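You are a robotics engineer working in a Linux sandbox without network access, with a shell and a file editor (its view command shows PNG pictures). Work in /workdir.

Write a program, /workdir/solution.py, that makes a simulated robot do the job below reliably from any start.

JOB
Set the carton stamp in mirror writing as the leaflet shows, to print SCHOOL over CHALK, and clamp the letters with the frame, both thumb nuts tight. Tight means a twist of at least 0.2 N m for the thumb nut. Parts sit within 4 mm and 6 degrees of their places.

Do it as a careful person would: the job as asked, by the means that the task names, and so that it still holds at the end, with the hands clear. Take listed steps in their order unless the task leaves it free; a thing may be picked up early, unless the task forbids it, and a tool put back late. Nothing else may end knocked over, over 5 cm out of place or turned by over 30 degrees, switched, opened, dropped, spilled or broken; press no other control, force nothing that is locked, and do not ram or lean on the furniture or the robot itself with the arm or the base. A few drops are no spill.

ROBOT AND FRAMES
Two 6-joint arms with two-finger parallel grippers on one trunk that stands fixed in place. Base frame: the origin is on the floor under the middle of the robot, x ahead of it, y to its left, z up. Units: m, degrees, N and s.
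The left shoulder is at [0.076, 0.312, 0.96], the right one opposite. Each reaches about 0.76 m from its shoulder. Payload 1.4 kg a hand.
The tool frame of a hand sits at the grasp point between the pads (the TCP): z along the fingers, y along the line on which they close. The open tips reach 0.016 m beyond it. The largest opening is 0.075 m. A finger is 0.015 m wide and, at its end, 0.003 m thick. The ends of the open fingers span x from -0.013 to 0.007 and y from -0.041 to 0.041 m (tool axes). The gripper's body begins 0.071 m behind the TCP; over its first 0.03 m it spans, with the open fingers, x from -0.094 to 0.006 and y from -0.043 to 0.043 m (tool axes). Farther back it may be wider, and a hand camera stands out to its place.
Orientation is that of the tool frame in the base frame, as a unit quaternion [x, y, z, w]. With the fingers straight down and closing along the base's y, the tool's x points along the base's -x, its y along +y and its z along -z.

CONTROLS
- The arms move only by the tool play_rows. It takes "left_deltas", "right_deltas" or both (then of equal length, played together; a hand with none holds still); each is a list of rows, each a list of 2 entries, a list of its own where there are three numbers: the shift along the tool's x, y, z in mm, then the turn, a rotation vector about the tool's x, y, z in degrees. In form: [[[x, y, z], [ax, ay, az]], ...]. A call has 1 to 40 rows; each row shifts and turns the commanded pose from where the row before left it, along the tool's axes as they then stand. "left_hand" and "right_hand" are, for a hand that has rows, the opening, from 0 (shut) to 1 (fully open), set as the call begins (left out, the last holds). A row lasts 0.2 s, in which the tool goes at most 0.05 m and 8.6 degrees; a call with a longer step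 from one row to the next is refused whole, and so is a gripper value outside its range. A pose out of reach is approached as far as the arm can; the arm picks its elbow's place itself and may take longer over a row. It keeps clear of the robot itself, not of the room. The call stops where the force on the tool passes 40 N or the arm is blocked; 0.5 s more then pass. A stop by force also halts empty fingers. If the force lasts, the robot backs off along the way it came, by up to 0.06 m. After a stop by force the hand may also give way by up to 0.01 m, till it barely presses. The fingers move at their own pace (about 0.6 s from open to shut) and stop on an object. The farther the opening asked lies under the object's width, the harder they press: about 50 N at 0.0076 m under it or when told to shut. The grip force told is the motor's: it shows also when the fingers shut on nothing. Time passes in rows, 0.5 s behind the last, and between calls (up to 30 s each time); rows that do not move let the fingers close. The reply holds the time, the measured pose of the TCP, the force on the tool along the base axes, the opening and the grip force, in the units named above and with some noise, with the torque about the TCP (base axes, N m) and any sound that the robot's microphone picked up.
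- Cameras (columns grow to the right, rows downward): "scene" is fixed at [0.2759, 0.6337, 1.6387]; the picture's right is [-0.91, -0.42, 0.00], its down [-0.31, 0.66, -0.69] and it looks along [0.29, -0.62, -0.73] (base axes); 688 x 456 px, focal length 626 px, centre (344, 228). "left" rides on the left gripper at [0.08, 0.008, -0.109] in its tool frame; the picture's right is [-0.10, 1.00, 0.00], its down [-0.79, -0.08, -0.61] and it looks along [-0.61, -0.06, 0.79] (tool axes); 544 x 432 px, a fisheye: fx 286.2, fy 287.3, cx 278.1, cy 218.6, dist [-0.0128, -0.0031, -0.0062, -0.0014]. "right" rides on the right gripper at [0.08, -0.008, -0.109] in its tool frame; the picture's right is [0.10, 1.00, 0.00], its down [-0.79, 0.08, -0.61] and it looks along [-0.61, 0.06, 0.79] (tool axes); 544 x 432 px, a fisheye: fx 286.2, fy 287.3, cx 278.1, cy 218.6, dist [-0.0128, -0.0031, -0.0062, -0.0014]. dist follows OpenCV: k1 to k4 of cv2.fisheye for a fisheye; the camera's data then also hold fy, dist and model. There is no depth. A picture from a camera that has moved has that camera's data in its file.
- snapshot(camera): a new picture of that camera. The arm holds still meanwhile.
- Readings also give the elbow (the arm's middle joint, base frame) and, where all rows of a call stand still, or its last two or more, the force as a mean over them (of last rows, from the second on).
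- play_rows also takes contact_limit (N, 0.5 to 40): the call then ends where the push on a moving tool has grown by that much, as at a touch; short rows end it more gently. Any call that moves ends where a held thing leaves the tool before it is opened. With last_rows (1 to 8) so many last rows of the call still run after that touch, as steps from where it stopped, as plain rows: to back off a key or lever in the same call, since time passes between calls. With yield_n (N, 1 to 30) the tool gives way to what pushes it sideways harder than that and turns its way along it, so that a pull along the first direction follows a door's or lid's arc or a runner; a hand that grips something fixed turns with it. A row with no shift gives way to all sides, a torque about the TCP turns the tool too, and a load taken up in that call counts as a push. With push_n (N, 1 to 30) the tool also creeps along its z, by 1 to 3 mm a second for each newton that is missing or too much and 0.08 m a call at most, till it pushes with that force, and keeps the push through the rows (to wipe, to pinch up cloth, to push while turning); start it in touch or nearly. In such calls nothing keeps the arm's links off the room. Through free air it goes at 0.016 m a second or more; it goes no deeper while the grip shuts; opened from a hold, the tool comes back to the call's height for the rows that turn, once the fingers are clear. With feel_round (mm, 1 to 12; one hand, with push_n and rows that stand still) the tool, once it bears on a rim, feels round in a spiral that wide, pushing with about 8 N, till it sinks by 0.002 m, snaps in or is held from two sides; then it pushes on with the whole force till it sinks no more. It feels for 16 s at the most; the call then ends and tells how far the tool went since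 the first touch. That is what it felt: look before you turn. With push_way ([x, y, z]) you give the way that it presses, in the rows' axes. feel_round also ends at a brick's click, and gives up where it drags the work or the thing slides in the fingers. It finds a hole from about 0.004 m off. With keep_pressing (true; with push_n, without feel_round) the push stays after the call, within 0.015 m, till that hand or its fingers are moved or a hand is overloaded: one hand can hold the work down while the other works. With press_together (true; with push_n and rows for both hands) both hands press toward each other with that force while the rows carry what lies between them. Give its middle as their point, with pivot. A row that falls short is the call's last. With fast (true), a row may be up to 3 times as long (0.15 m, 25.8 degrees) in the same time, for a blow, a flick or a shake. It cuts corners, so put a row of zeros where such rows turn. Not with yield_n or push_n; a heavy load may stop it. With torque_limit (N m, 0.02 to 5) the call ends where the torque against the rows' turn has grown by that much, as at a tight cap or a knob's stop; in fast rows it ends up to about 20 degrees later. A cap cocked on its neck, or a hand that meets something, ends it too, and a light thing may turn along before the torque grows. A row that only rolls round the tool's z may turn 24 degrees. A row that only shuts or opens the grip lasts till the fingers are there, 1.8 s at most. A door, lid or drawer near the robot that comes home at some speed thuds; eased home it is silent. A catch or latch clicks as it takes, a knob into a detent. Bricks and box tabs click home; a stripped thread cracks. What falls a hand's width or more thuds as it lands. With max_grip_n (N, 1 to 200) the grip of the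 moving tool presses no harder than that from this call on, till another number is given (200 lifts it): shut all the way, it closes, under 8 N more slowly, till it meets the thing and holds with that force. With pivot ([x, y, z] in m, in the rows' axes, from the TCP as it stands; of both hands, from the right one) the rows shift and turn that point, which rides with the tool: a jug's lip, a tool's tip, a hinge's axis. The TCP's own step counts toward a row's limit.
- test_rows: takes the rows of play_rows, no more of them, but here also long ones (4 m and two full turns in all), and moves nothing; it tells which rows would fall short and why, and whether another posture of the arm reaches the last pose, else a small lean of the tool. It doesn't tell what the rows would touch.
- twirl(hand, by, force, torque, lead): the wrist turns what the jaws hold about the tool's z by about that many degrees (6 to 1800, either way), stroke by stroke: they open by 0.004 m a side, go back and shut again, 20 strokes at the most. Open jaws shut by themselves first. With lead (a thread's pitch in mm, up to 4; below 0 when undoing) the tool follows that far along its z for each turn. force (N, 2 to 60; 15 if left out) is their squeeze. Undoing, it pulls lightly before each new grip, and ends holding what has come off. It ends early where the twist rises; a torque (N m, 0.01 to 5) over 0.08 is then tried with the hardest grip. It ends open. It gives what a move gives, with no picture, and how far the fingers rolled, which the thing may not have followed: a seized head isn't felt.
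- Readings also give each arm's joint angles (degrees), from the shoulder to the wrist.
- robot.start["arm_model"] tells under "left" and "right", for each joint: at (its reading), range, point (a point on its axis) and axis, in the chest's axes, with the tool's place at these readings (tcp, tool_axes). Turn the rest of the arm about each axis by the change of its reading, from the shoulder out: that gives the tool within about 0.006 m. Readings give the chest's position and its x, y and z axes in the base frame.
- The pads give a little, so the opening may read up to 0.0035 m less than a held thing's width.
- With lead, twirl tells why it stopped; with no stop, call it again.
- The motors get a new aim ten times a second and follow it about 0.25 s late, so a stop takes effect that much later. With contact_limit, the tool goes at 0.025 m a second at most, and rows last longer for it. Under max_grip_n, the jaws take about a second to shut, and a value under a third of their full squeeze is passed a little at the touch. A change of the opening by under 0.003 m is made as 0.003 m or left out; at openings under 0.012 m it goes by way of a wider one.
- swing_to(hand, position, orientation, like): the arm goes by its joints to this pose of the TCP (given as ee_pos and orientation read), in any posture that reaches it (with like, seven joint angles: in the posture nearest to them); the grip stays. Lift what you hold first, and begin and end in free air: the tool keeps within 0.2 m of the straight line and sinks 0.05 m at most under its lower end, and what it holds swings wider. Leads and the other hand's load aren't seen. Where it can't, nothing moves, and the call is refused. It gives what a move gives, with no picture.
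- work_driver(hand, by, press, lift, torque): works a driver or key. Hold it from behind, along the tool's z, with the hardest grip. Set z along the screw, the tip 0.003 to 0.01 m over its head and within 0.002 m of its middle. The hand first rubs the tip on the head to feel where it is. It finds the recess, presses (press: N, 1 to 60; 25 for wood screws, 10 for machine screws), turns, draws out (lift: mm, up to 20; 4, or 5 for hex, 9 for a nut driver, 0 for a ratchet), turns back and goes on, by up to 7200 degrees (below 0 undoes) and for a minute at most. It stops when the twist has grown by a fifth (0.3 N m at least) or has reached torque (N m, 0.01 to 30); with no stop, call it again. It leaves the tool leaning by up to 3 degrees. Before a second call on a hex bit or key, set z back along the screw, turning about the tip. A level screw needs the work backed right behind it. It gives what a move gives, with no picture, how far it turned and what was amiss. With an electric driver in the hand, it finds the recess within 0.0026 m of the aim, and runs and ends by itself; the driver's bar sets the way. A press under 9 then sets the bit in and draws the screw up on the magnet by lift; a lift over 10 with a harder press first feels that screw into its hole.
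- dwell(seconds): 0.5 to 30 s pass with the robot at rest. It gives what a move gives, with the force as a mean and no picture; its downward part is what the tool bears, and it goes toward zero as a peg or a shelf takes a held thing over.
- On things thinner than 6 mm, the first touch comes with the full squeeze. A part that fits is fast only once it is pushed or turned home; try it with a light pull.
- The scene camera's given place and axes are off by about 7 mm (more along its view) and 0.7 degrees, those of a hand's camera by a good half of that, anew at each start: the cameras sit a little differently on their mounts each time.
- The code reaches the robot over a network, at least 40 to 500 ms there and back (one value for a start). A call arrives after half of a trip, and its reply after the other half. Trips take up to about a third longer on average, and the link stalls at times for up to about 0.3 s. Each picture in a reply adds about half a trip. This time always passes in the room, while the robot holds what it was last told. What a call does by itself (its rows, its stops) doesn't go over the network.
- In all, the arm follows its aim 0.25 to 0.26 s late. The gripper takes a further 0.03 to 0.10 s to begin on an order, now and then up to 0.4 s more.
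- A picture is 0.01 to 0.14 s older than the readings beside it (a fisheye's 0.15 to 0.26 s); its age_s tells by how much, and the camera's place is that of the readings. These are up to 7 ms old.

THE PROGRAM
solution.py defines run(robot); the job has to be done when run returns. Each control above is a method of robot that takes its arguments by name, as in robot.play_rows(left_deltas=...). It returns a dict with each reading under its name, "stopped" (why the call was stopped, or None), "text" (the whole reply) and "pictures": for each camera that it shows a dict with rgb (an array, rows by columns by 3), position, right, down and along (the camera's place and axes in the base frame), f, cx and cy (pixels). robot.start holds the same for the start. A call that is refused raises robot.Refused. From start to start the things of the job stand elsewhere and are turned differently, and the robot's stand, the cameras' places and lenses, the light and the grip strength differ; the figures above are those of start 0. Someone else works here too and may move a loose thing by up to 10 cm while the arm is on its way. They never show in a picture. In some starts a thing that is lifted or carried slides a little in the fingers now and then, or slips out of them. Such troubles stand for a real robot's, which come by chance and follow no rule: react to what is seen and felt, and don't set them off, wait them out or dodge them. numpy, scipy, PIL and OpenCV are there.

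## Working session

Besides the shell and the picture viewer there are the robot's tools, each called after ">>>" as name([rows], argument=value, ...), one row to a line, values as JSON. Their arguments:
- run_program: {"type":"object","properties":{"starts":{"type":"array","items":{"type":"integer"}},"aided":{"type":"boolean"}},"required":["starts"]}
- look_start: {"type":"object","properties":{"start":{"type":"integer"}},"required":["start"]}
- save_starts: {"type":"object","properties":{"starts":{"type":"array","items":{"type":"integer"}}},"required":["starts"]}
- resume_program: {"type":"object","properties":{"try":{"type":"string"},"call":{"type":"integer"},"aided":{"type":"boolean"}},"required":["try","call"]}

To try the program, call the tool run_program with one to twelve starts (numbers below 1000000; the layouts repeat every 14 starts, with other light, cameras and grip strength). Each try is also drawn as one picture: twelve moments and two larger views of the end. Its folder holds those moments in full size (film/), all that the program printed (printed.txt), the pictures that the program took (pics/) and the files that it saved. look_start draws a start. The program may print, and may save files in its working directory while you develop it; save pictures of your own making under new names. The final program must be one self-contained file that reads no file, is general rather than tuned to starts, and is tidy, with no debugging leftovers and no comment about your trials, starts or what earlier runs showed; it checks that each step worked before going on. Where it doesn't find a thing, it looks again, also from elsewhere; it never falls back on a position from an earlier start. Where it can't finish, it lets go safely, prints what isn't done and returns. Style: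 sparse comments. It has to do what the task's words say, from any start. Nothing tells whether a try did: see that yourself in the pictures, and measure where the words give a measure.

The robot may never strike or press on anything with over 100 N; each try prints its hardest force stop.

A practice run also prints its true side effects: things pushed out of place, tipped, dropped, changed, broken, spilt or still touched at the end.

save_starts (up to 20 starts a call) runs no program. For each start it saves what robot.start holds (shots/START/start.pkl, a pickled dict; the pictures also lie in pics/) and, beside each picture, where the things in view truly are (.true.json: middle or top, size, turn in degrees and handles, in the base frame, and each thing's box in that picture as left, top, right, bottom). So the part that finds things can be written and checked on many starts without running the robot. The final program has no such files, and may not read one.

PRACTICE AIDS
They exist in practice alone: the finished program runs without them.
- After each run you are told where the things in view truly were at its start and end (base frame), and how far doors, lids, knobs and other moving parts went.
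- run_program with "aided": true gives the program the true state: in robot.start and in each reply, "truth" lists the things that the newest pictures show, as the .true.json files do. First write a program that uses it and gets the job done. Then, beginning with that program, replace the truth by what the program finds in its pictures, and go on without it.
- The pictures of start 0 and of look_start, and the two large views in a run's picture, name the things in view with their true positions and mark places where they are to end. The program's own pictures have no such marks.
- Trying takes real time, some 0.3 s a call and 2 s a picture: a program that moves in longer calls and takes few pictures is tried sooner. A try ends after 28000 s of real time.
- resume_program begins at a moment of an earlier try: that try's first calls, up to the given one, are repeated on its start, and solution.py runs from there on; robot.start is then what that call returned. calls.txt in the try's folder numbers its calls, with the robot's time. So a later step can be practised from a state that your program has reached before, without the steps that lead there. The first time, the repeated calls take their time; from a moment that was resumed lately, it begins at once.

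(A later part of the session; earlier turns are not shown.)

```bash
cd /workdir && ls && wc -l solution.py src/* && cat build.sh final.sh
```

```text
__pycache__
build.sh
data
dev
final.sh
pics
py.sh
runs
shots
solution.py
src
src_028
start0
tmp
  1935 solution.py
   144 src/a_geo.py
   188 src/b_shape.py
   183 src/c_view.py
    67 src/d_loc.py
   132 src/e_arm.py
   244 src/f_plan.py
   208 src/g_find.py
   251 src/h_bench.py
   181 src/i_hands.py
   271 src/j_job.py
  3804 total
#!/bin/bash
cd /workdir; cat src/*.py dev/y.py dev/$1.py > solution.py; python -m py_compile solution.py
#!/bin/bash
cd /workdir; cat src/*.py | grep -v '# DEV$' | python -c "import sys; sys.stdout.write(sys.stdin.read().rstrip()+'\n')" > solution.py; python -m py_compile solution.py; grep -n -E "note\(|stat\(|DEV" solution.py; wc -l solution.py
```

```bash
cd /workdir && cat src/a_geo.py src/b_shape.py src/c_view.py
```

```text
"""Sets the carton stamp (SCHOOL over CHALK, mirrored), lays the frame on and tightens both thumb nuts.

Every hand-camera picture is matched against edge models of the kit. That gives the true pose of the hand,
which the soft arms do not report, and the poses of the loose parts. Metres and radians, unless a name says otherwise.
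"""
import collections
import contextlib
import copy
import itertools

import cv2
import numpy as np
from scipy import ndimage
from scipy.spatial import ConvexHull
from scipy.spatial.transform import Rotation

MM = 1e-3
DEG = np.pi / 180
UP = np.array([0.0, 0.0, 1.0])
RNG = np.random.default_rng(0)


# ---------------------------------------------------------------- poses

def turn(axis, angle):
    c, s, T = np.cos(angle), np.sin(angle), np.eye(4)
    i, j = (axis + 1) % 3, (axis + 2) % 3
    T[i, i], T[i, j], T[j, i], T[j, j] = c, -s, s, c
    return T


def shift(x=0.0, y=0.0, z=0.0):
    T = np.eye(4)
    T[:3, 3] = x, y, z
    return T


def rigid(R, p):
    T = shift(*p)
    T[:3, :3] = R
    return T


def inverse(T):
    return rigid(T[:3, :3].T, -T[:3, :3].T @ T[:3, 3])


def apply(T, points):
    return np.asarray(points) @ T[:3, :3].T + T[:3, 3]


def motion(twist, pivot):
    R = Rotation.from_rotvec(twist[3:]).as_matrix()
    return rigid(R, pivot - R @ pivot + twist[:3])


def nudged(T, twist):
    return motion(np.asarray(twist, float), T[:3, 3]) @ T


def twist_between(A, B):
    return np.r_[B[:3, 3] - A[:3, 3], Rotation.from_matrix(B[:3, :3] @ A[:3, :3].T).as_rotvec()]


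def length(v):
    return np.linalg.norm(v, axis=-1)


def unit(v):
    return v / (length(v)[..., None] + 1e-12)


def yaw_of(T):
    return np.arctan2(T[1, 0], T[0, 0])


def tilt_of(T):
    return np.arccos(np.clip(T[2, 2], -1, 1))


DOWN = turn(1, np.pi)


def hand_pose(point, heading, pitch=0.0):
    """Fingers down at the point, leaning by pitch toward the heading; the camera trails behind."""
    return shift(*point) @ turn(2, heading) @ turn(1, -pitch) @ DOWN


# ---------------------------------------------------------------- arm kinematics

SIDES = {'left': 1.0, 'right': -1.0}
UPPER_ARM, FOREARM, FOREARM_KINK = 0.264, np.hypot(0.245, 0.06), np.arctan2(0.06, 0.245)
SHOULDER, WRIST, HAND, CRANK = 0.02, 0.074, 0.1663, 0.044
JOINT_LOW = np.array([-148, -88, 14, -88, 2, -118]) * DEG
JOINT_HIGH = np.array([148, 118, 148, 88, 178, 118]) * DEG  # the elbow ends where the hand would meet the shoulder


def arm_base(side):
    return np.array([0.06, 0.3 * SIDES[side], 0.96])


def chain(side, q):
    """Frames of the six joints, then of the tool."""
    links = (shift(*arm_base(side)) @ turn(2, q[0]), shift(SHOULDER) @ turn(1, q[1]),
             shift(z=UPPER_ARM) @ turn(1, q[2] - np.pi / 2), shift(0.245, 0, 0.06) @ turn(1, q[3] - np.pi / 2),
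             shift(z=-WRIST) @ turn(0, np.pi / 2 - q[4]), turn(2, -q[5]), shift(-CRANK, 0, -HAND) @ DOWN)
    return list(itertools.accumulate(links, np.matmul))


def jacobian(side, q):
    frames = chain(side, q)
    axes = np.array([F[:3, k] * s for F, k, s in zip(frames, (2, 1, 1, 1, 0, 2), (1, 1, 1, 1, -1, -1))])
    arms = frames[-1][:3, 3] - np.array([F[:3, 3] for F in frames[:6]])
    return np.vstack([np.cross(axes, arms).T, axes.T])


def solve_arm(side, T):
    """Joint angles for one or many tool poses, and the reach that is left."""
    x, y, z = T[..., :3, 0], T[..., :3, 1], T[..., :3, 2]
    w = T[..., :3, 3] - HAND * z - CRANK * x - arm_base(side)
    azimuth = np.arctan2(w[..., 1], w[..., 0])
    c, s = np.cos(azimuth), np.sin(azimuth)
    pitch = np.arctan2(-(c * z[..., 0] + s * z[..., 1]), -z[..., 2])
    lean = np.arcsin(np.clip(c * z[..., 1] - s * z[..., 0], -1, 1))
    roll = np.arctan2(s * x[..., 0] - c * x[..., 1], c * y[..., 1] - s * y[..., 0])
    out = np.hypot(w[..., 0], w[..., 1]) - SHOULDER + WRIST * np.sin(pitch)
    rise = w[..., 2] + WRIST * np.cos(pitch)
    span = np.hypot(out, rise)
    bend = np.arccos(np.clip((span ** 2 - UPPER_ARM ** 2 - FOREARM ** 2) / (2 * UPPER_ARM * FOREARM), -1, 1))
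    shoulder = np.arctan2(out, rise) - np.arctan2(FOREARM * np.sin(bend), UPPER_ARM + FOREARM * np.cos(bend))
    elbow = bend + FOREARM_KINK
    q = np.stack([azimuth, shoulder, elbow, pitch - shoulder - elbow + np.pi, np.pi / 2 - lean, -roll], -1)
    return q, UPPER_ARM + FOREARM - span


def reachable(side, T, spare=15 * MM, slack=4 * DEG):
    q, left = solve_arm(side, T)
    return (left > spare) & (q > JOINT_LOW + slack).all(-1) & (q < JOINT_HIGH - slack).all(-1)


def read_pose(reply, side):
    return rigid(Rotation.from_quat(reply[side + '_orientation']).as_matrix(), reply[side + '_ee_pos'])


# ---------------------------------------------------------------- shapes (drawn in mm)

# Colour contrast expected from outside to inside across an edge; PLAIN takes any.
PLAIN, PLATE, DARK, STEEL, BOARD, LIT = range(6)
CONTRAST = unit(np.array([[0, 0, 0], [-0.6, 0, 1], [-1, -1, 0], [-0.3, 0, 1], [1, 0, -1], [1, 1, 1]], float))

TABLE_Z, BOARD_Z, REST_Z, FLOOR_Z, RIM_Z, STUD_Z = 0.740, 0.751, 0.767, 0.797, 0.8025, 0.8216
BOARD_X, BOARD_Y, STUD_Y, ROW_X = (-0.195, 0.125), 0.35, 0.1011, 0.0261


def box(x0, x1, y0, y1):
    return [(x0, y0), (x1, y0), (x1, y1), (x0, y1)]


def circle(radius, count, x=0.0, y=0.0):
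    angles = np.arange(count) * 2 * np.pi / count
    return np.c_[x + radius * np.cos(angles), y + radius * np.sin(angles)]


def edges(outline, low, high, paint, step, parts='top bottom upright', crease=None, trim=0.0, along_y=False):
    """Samples on the edges of an extruded outline: point, normals of both faces, paint as outline and as crease."""
    outline = np.array(outline, float)
    ways = np.roll(outline, -1, 0) - outline
    normals = unit(np.c_[ways[:, 1], -ways[:, 0], np.zeros(len(ways))])
    rows = []
    for k, (corner, way, normal) in enumerate(zip(outline, ways, normals)):
        count = max(1, round((length(way) - 2 * trim) / step))
        for run in trim + (np.arange(count) + 0.5) / count * (length(way) - 2 * trim):
            point = corner + unit(way) * run
            for name, level, cap in (('top', high, UP), ('bottom', low, -UP)):
                if name in parts:
                    rows.append([*point, level, *cap, *normal, paint, -1 if crease is None else crease, 0])
        if 'upright' in parts:
            count, hollow = max(1, round((high - low) / step)), np.cross(normals[k - 1], normal)[2] < 0
            for level in low + (np.arange(count) + 0.5) / count * (high - low):
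                rows.append([*corner, level, *normals[k - 1], *normal, paint,
                             PLAIN if crease is not None and len(outline) < 12 else -1, hollow])
    rows = np.array(rows)
    if along_y:
        rows[:, :9] = (rows[:, :9].reshape(-1, 3) @ turn(0, np.pi / 2)[:3, :3].T).reshape(-1, 9)
    rows[:, :3] *= MM
    return rows


def solid(outline, low, high):
    return np.array([(x, y, z) for x, y in outline for z in (low, high)]) * MM


class Shape:
    """Edge samples for matching, and convex solids for occlusion and clearance."""

    def __init__(self, edge_sets, solids):
        self.edges, self.solids = np.vstack(edge_sets), solids
        self.corners = np.vstack(solids)
        faces = [np.unique(ConvexHull(s).equations.round(7), axis=0) for s in solids]
        most = max(map(len, faces))
        self.faces = np.array([f[np.arange(most) % len(f)] for f in faces])
        self.centre = (self.corners.min(0) + self.corners.max(0)) / 2
        self.radius = length(self.corners - self.centre).max()

    def distance(self, points):
        return (points @ self.faces[..., :3].reshape(-1, 3).T + self.faces[..., 3].ravel()).reshape(
            *points.shape[:-1], *self.faces.shape[:2]).max(-1).min(-1)

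    def hides(self, eye, points, inset):
        normals = self.faces[..., :3]
        outside = normals @ eye + self.faces[..., 3] + inset
        rate = np.einsum('sfk,nk->nsf', normals, points - eye) + 1e-12
        crossing = -outside / rate
        enter = np.where(rate < 0, crossing, 0).max(-1)
        leave = np.where(rate > 0, crossing, 1).min(-1)
        return (enter < np.minimum(leave, 1)).any(-1)


# Glyph outlines as printed, letter's right along x and its top along y; holes run clockwise.
GLYPHS = {
    'A': [[(-7.6, -10), (-4.1, -10), (-2.7, -5), (2.5, -5), (3.9, -10), (7.6, -10), (1.9, 10), (-2, 10)], [(-1.7, -1.7), (0, 4.7), (1.6, -1.7)]],
    'C': [[(-0.5, 10.2), (-4.3, 8.8), (-6.8, 5.3), (-7.6, 0), (-6.6, -5.4), (-4, -8.8), (0, -10.2), (4.7, -8.9), (7.4, -4.6), (4.4, -3.3),
           (2.6, -5.9), (0, -6.5), (-2.6, -5), (-3.8, 0), (-2.7, 5), (0, 6.6), (2.6, 6), (4.3, 3.7), (7.3, 4.8), (4.4, 9.1)]],
    'E': [[(-7.5, -10), (7.5, -10), (7.5, -6.7), (-3.5, -6.7), (-3.5, -1.8), (6.3, -1.8), (6.3, 1.6), (-3.5, 1.6), (-3.5, 6.6), (7.1, 6.6),
           (7.1, 10), (-7.5, 10)]],
    'H': [[(-7.6, -10), (-3.8, -10), (-3.8, -1.8), (3.8, -1.8), (3.8, -10), (7.6, -10), (7.6, 10), (3.8, 10), (3.8, 1.8), (-3.8, 1.8), (-3.8, 10),
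           (-7.6, 10)]],
    'K': [[(-7.6, -10), (-3.9, -10), (-3.9, -3.6), (-2, -1.6), (3.4, -10), (7.6, -10), (0.6, 1.3), (7, 10), (2.9, 10), (-3.9, 1.6), (-3.9, 10),
           (-7.6, 10)]],
    'L': [[(-7.8, -10.1), (7.8, -10.1), (7.8, -6.7), (-3.1, -6.7), (-3.1, 10), (-7.8, 10)]],
    'O': [circle(1, 14) * (7.8, 10.3), circle(1, 10)[::-1] * (4.3, 6.8)],
    'R': [[(-7.5, -10), (-3.9, -10), (-3.9, -2.4), (-0.3, -2.4), (3.5, -10), (7.5, -10), (3.5, -1.8), (6.2, 1), (6.8, 4.5), (5.4, 8.2), (1.5, 10),
           (-7.5, 10)], [(-3.8, 1), (-3.8, 6.7), (1.8, 6.6), (3.2, 4), (1.6, 1)]],
    'S': [[(0, 10.1), (-3.6, 9.4), (-6.1, 7.5), (-7, 4.4), (-5.9, 1.2), (-2.6, -1), (2.2, -2.6), (3.4, -4.6), (2.2, -6.5), (-0.3, -7), (-2.6, -6.2),
           (-3.9, -4.1), (-7.7, -4.8), (-6.5, -7.8), (-3.9, -9.6), (0, -10.2), (3.9, -9.5), (6.6, -7.5), (7.6, -4.2), (6.4, -0.7), (2.8, 1.4), (-2, 3),
           (-3.1, 4.8), (-2, 6.4), (0.2, 6.8), (2, 6.1), (3.2, 4.4), (7, 5.2), (5.8, 8), (3.4, 9.6)]]}
BLANK, NUT, FRAME, UNREAD, STRANGER = 'blank', 'nut', 'frame', 'tipped block', 'unknown thing'
ON_END = 98.6 * DEG  # how far a block tips over its foot


def block_shape(glyph=None):
    """Origin under the foot; the letter's top points along x."""
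    profile = [(-15.9, 0), (15.9, 0), (15.9, 5.7), (12.9, 5.7), (12.9, 25.5), (-12.9, 25.5), (-12.9, 5.7), (-15.9, 5.7)]
    parts = [edges(profile, -9.8, 9.8, PLAIN, 4, crease=PLAIN, along_y=True)]
    solids = [solid(box(-15.9, 15.9, -9.8, 9.8), 0, 5.7), solid(box(-12.9, 12.9, -9.8, 9.8), 5.7, 25.5)]
    if glyph is not None:
        parts.append(edges(box(-12.3, 12.3, -9.4, 9.4), 25.5, 29.1, PLATE, 3, 'top', crease=LIT))
        parts += [edges([(y, x) for x, y in outline][::-1], 29.1, 30.8, DARK, 2.5, 'top bottom') for outline in glyph]
        solids.append(solid(box(-12.3, 12.3, -9.4, 9.4), 25.5, 29.1))
    return Shape(parts, solids)


def nut_shape():
    """Origin under the collar."""
    return Shape([edges(circle(12.7, 24), 4.5, 15, PLAIN, 3.5, crease=PLAIN), edges(circle(8.6, 16), 0, 4.5, PLAIN, 3, 'bottom upright', crease=PLAIN),
                  edges(circle(3.1, 10)[::-1], 0, 15, LIT, 3, 'top bottom', crease=LIT)],
                 [solid(circle(12.8, 12), 4.5, 15), solid(circle(8.6, 8), 0, 4.5)])


def frame_shape():
    half = [(-52, -72), (-20, -72), (-20, -118), (20, -118), (20, -72), (52, -72)]
    parts = [edges(half + [(-x, -y) for x, y in half], 0, 7.7, DARK, 6, 'top bottom', trim=8)]
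    for s in (-1, 1):
        parts.append(edges(box(*sorted((s * 12, s * 40.1)), -61.8, 61.8)[::-1], 0, 7.7, PLAIN, 6, 'top bottom', trim=3))
        parts.append(edges(circle(4, 10, y=s * STUD_Y / MM)[::-1], 0, 7.7, PLAIN, 3, 'top', crease=PLAIN))
    bars = [(-52, -40.1, -72, 72), (40.1, 52, -72, 72), (-12, 12, -72, 72), (-52, 52, -72, -61.8), (-52, 52, 61.8, 72),
            (-20, 20, -118, -72), (-20, 20, 72, 118)]
    return Shape(parts, [solid(box(*bar), 0, 7.7) for bar in bars])


def station_shape():
    """The holder on its board; the origin lies on the floor under the holder's middle."""
    board, floor, rim = box(-195, 125, -350, 350), FLOOR_Z / MM, RIM_Z / MM
    parts = [edges(box(-51.6, 51.6, -69.8, 69.8), floor, rim, STEEL, 7, 'top', crease=STEEL, trim=2),
             edges(board, 740, 751, BOARD, 12, 'top', crease=LIT, trim=4)]
    solids = [solid(board, 740, 751), solid(box(-52, 52, -76, 76), 751, floor), solid(box(-20, 20, -118, 118), 751, floor),
              solid(box(-8.8, 8.8, -69.8, 69.8), floor, rim)]
    for s in (-1, 1):
        plate, stud = box(-13.6, 13.6, *sorted((s * 88.5, s * 113.7))), circle(3, 12, y=s * STUD_Y / MM)
        parts += [edges(box(*sorted((s * 8.8, s * 43.4)), -61.5, 61.5)[::-1], floor, rim, STEEL, 6, 'top', crease=STEEL, trim=2),
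                  edges(plate, floor, 802.2, STEEL, 5, 'top', crease=STEEL, trim=2), edges(stud, 804, STUD_Z / MM, PLAIN, 3, 'top upright')]
        solids += [solid(stud, 802, STUD_Z / MM), solid(plate, floor, 802.2), solid(box(*sorted((s * 43.4, s * 51.6)), -69.8, 69.8), floor, rim),
                   solid(box(-51.6, 51.6, *sorted((s * 61.5, s * 69.8))), floor, rim),
                   solid(box(-186, -84, *sorted((s * 40, s * 51))), 751, REST_Z / MM)]
    return Shape(parts, solids)


# A finger's sections from its tip up: tool z, how far it reaches along -x, its thickness.
FINGER = np.array([(16, -9, 2.2), (2, -16, 3.4), (-14, -37, 6.2), (-32, -60, 13.5), (-58, -90, 24)])
FINGER_BACK = 7
CAMERA = np.array([0.08, 0, -0.11])
# Stretches of a finger's silhouette as its camera sees it (y counts from the pad), with their numbers of samples.
FINGER_OUTLINE = [((7, 19.5, -47.1), (7, 7.4, -17.6), 12), ((7, 5.4, -10.1), (7, 2.3, 7.4), 10), ((4.5, 1.9, 14.9), (4.5, 0.9, 14.9), 5),
                  ((-1.5, 0.6, 16.2), (-7.5, 0.6, 15.4), 5), ((-16.5, 0, 1.9), (-36.5, 2.1, -14.1), 8)]


def hand_shape(opening, hiding=True):
    """The solids only serve to hide things, and are a little oversize."""
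    rows, solids = [], [solid(box(-95, 12, -68, 68), -150, -61)]
    for s, (a, b, count) in itertools.product((-1, 1), FINGER_OUTLINE):
        a, b = (np.array([x, s * (opening / MM / 2 + y), z]) * MM for x, y, z in (a, b))
        for point in a + np.outer((np.arange(count) + 0.5) / count, b - a):
            out = s * unit(np.cross(b - a, CAMERA - point))
            toward = s * np.cross(out, unit(b - a))
            rows.append([*point, *unit(out + toward), *unit(out - toward), DARK, -1, 0])
    for s, (a, b) in itertools.product((-1, 1), ((0, 2), (2, 4))):
        solids.append(np.array([(x, s * (opening / MM / 2 + y), z) for z, front, thick in FINGER[a:b + 1]
                                for x in (front - 1, FINGER_BACK + 1.5) for y in (0, thick + 1.5)]) * MM)
    return Shape([np.array(rows)], solids if hiding else solids[:1])


class Thing:
    def __init__(self, kind, pose, shape=None):
        self.kind, self.pose, self.shape = kind, pose, shape or SHAPES[kind]
        self.match = self.evidence = self.shown = 0

    @property
    def centre(self):
        return apply(self.pose, self.shape.centre)

    @property
    def lowest(self):
        return apply(self.pose, self.shape.corners)[:, 2].min()

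    def distance(self, points):
        return self.shape.distance(apply(inverse(self.pose), points))


SHAPES = {BLANK: block_shape(), UNREAD: block_shape(), NUT: nut_shape(), FRAME: frame_shape(), 'station': station_shape(), 'letter': block_shape([]),
          **{letter: block_shape(glyph) for letter, glyph in GLYPHS.items()}}


# ---------------------------------------------------------------- pictures

class View:
    BINS = 8

    def __init__(self, picture):
        self.rgb = picture['rgb']
        self.focal = np.array([picture['f'], picture.get('fy', picture['f'])])
        self.middle = np.array([picture['cx'], picture['cy']])
        self.fisheye = list(picture['dist']) if picture.get('model') == 'fisheye' else None
        u, _, v = np.linalg.svd(np.array([picture['right'], picture['down'], picture['along']]).T)
        self.pose = rigid(u @ v, picture['position'])
        self.smooth = cv2.GaussianBlur(self.rgb.astype(np.float32), (0, 0), 0.6)
        self.hand = None
        self._gaps = None

    def bend(self, angle):
        return 1 + sum(k * angle ** (2 * n + 2) for n, k in enumerate(self.fisheye))

    def project(self, points):
        P = (points - self.pose[:3, 3]) @ self.pose[:3, :3]
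        if self.fisheye is None:
            return P[..., :2] / P[..., 2:] * self.focal + self.middle
        radius = np.hypot(P[..., 0], P[..., 1]) + 1e-12
        angle = np.minimum(np.arctan2(radius, P[..., 2]), 1.4)
        return P[..., :2] * (angle * self.bend(angle) / radius)[..., None] * self.focal + self.middle

    def rays(self, pixels):
        m = (np.asarray(pixels, float) - self.middle) / self.focal
        angle = radius = length(m) + 1e-12
        for _ in range(5):
            angle = radius / self.bend(angle) if self.fisheye else np.arctan(radius)
        return np.concatenate([m * (np.sin(angle) / radius)[..., None], np.cos(angle)[..., None]], -1) @ self.pose[:3, :3].T

    def inside(self, pixels, margin=4):
        size = np.array(self.rgb.shape[1::-1])
        within = ((pixels > margin) & (pixels < size - 1 - margin)).all(-1)
        return within & (length(pixels - self.middle) < 290 - margin) if self.fisheye else within

    def sample(self, pixels):
        flat = pixels.reshape(-1, pixels.shape[-2], 2).astype(np.float32)
        return cv2.remap(self.smooth, flat, None, cv2.INTER_CUBIC, borderMode=cv2.BORDER_REPLICATE).reshape(*pixels.shape[:-1], 3)

    def visible(self, points, things, inset=0.5 * MM):
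        eye = self.pose[:3, 3]
        seen = self.inside(self.project(points))
        for thing in [*things, self.hand] if self.hand else things:
            way, centre = points - eye, thing.centre - eye
            along = np.clip(way @ centre / (way * way).sum(-1), 0, 1)
            near = seen & (length(way * along[:, None] - centre) < thing.shape.radius - inset)
            if near.any():
                back = inverse(thing.pose)
                seen[near] = ~thing.shape.hides(apply(back, eye), apply(back, points[near]), inset)
        return seen

    @property
    def gaps(self):
        """For each edge direction, the distance in pixels to the nearest such edge."""
        if self._gaps is None:
            light = cv2.GaussianBlur(np.log(self.smooth + 25), (0, 0), 0.6) * 400
            gx, gy = cv2.Sobel(light, cv2.CV_32F, 1, 0), cv2.Sobel(light, cv2.CV_32F, 0, 1)
            best = np.argmax(gx * gx + gy * gy, -1)[..., None]
            gx, gy = np.take_along_axis(gx, best, -1)[..., 0], np.take_along_axis(gy, best, -1)[..., 0]
            self.ridges = cv2.Canny(gx.astype(np.int16), gy.astype(np.int16), 70, 140, L2gradient=True) > 0
            self.steepness = np.hypot(gx, gy)
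            self.ways = np.arctan2(gy, gx) / np.pi * self.BINS
            off = [abs((self.ways - k + self.BINS / 2) % self.BINS - self.BINS / 2) for k in range(self.BINS)]
            self._gaps = np.array([cv2.distanceTransform(np.uint8(~self.ridges | (o > 1)), cv2.DIST_L2, 3) for o in off], np.float16)
        return self._gaps

    def gap_at(self, pixels, normals):
        bins = np.rint(np.arctan2(normals[..., 1], normals[..., 0]) / np.pi * self.BINS).astype(int) % self.BINS
        u, v = np.moveaxis(np.rint(pixels).astype(int), -1, 0)
        return self.gaps[bins, v.clip(0, self.rgb.shape[0] - 1), u.clip(0, self.rgb.shape[1] - 1)].astype(np.float32)


class Sight:
    """The edges of some things that a view should show."""

    def __init__(self, view, things, others=()):
        self.view = view
        rows = [thing.shape.edges for thing in things]
        self.owner = np.repeat(np.arange(len(rows)), [len(r) for r in rows])
        points = np.vstack([apply(thing.pose, r[:, :3]) for thing, r in zip(things, rows)])
        first, second = (np.vstack([r[:, k:k + 3] @ thing.pose[:3, :3].T for thing, r in zip(things, rows)]) for k in (3, 6))
        paint, crease, hollow = np.vstack(rows)[:, 9:].T.astype(int)
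        toward = unit(view.pose[:3, 3] - points)
        a, b = (first * toward).sum(-1), (second * toward).sum(-1)
        outline, fold = (a * b < 0) & (hollow == 0), (np.minimum(a, b) > 0) & (crease >= 0)
        keep = outline | fold
        keep[keep] = view.visible(points[keep], [*things, *others])
        tangents = unit(np.cross(first, second))
        outward = np.where(outline[:, None], first + second, np.cross(tangents, first))
        across = unit(np.cross(tangents, toward))
        across *= np.sign((across * outward).sum(-1))[:, None]
        self.index = np.flatnonzero(keep)
        self.points, self.tangents, self.across = points[keep], tangents[keep], across[keep]
        self.paint, self.owner = np.where(outline, paint, crease)[keep], self.owner[keep]

    def layout(self, D):
        """Pixels and outward picture normals, with the things moved by D."""
        points = apply(D, self.points)
        pixels, ahead, beside = self.view.project(np.stack([points, points + self.tangents @ D[:3, :3].T * 1e-4,
                                                            points + self.across @ D[:3, :3].T * 1e-4]))
        normals = unit(ahead - pixels)[:, ::-1] * (1, -1)
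        return pixels, normals * np.sign(((beside - pixels) * normals).sum(-1))[:, None]

    def rates(self, D, pivot, spread):
        points = apply(D, self.points)
        steps = spread[:3].T[:, None] + np.cross(spread[3:].T[:, None], points - pivot)
        return np.moveaxis(self.view.project(points + steps * 1e-3) - self.view.project(points), 0, -1) * 1e3

    def measure(self, pixels, normals, reach):
        """Offset of the picture's edge along each normal; nan where there is none."""
        steps = np.arange(-reach - 1, reach + 1.01, 0.5)
        line = pixels[:, None] + normals[:, None] * steps[:, None]
        sideways = (normals[:, ::-1] * (1, -1))[:, None]
        colours = self.view.sample(np.stack([line - sideways, line, line + sideways])).mean(0)
        change = colours[:, :-2] - colours[:, 2:]
        strength = np.where((self.paint == PLAIN)[:, None], length(change) * 0.8, np.einsum('nsk,nk->ns', change, CONTRAST[self.paint]))
        a, b, c = strength[:, :-2], strength[:, 1:-1], strength[:, 2:]
        peaks = np.where((b >= a) & (b >= c) & (b > 2.5 + 0.02 * colours[:, 2:-2].mean(-1)), np.sqrt(abs(b)), 0)
        k = np.argmax(peaks * np.exp(-(steps[2:-2] / reach) ** 2), 1)
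        a, b, c, found = (v[np.arange(len(k)), k] for v in (a, b, c, peaks))
        return np.where((found > 0) & self.view.inside(pixels), steps[k + 2] + 0.25 * (a - c) / np.minimum(a - 2 * b + c, -1e-6), np.nan)


def coarse_fit(sights, pivot, spread, count):
    """Random search on edge distances, in units of the spread."""
    parts = []
    for sight in sights:
        thin = slice(None, None, 1 + len(sight.points) // 250)
        pixels, normals = sight.layout(np.eye(4))
        parts.append((sight.view, pixels[thin], normals[thin], sight.rates(np.eye(4), pivot, spread)[thin]))
    across = np.vstack([np.einsum('nd,ndk->nk', normals, rates) for _, _, normals, rates in parts])
    power, axes = np.linalg.eigh(across.T @ across / len(across))
    best = np.zeros((1, spread.shape[1]))
    for stride, blur, number in ((1e3, 4, count), (5, 3, count // 3), (2.5, 2, count // 3), (1.2, 1.3, count // 3)):
        steps = np.minimum(1.1 if stride > 9 else 0.5, stride / 2 / np.sqrt(abs(power) + 1e-9))
        tries = np.vstack([best, best[RNG.integers(len(best), size=number)] + RNG.normal(size=(number, len(steps))) * steps @ axes.T])
        score = sum((1 / (1 + (view.gap_at(pixels + (tries @ rates.reshape(-1, len(steps)).T).reshape(len(tries), -1, 2), normals) / blur) ** 2)).sum(1)
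                    for view, pixels, normals, rates in parts) / len(across) - 0.002 * (tries ** 2).sum(1)
        best = tries[np.argsort(-score)[:15]]
    return best[0]


class Fit:
    """Moves the sighted things, within a Gaussian spread of twists about the pivot, till their edges match."""

    def __init__(self, sights, pivot, spread, search=0, reaches=(4, 3, 2, 1.5)):
        sights = [s for s in sights if len(s.points) > 3]
        size = spread.shape[1]
        u = coarse_fit(sights, pivot, spread, search) if search and sights else np.zeros(size)
        information, self.offsets = np.eye(size), np.zeros(0)
        for reach in reaches if sights else ():
            D = motion(spread @ u, pivot)
            offsets, rates = [], []
            for sight in sights:
                pixels, normals = sight.layout(D)
                offsets.append(sight.measure(pixels, normals, reach))
                rates.append(np.einsum('nd,ndk->nk', normals, sight.rates(D, pivot + spread[:3] @ u, spread)))
            offsets, rates = np.concatenate(offsets), np.vstack(rates)
            found, step = np.isfinite(offsets), np.zeros(size)
            for scale in np.linspace(reach * 0.6, reach * 0.3, 4):
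                weights = 2 / (1 + ((offsets[found] - rates[found] @ step) / scale) ** 2) ** 2
                weighted = rates[found].T * weights
                information = weighted @ rates[found] + np.eye(size)
                step = np.linalg.solve(information, weighted @ offsets[found] - u)
            u = u + step
            self.offsets = offsets - rates @ step
        self.motion = motion(spread @ u, pivot)
        self.surprise = length(u)
        self.covariance = spread @ np.linalg.inv(information) @ spread.T
        self.hits = np.exp(-(np.nan_to_num(self.offsets, nan=9) / 0.9) ** 2)
        self.match = self.hits.sum() / (len(self.hits) + 5)


def spread_of(*sizes, frame=np.eye(4)):
    """Standard deviations along and about the frame's axes, in mm and degrees."""
    sizes = np.array(sizes, float) * np.repeat([MM, DEG], 3)
    return (np.kron(np.eye(2), frame[:3, :3]) * sizes)[:, sizes > 0]
```

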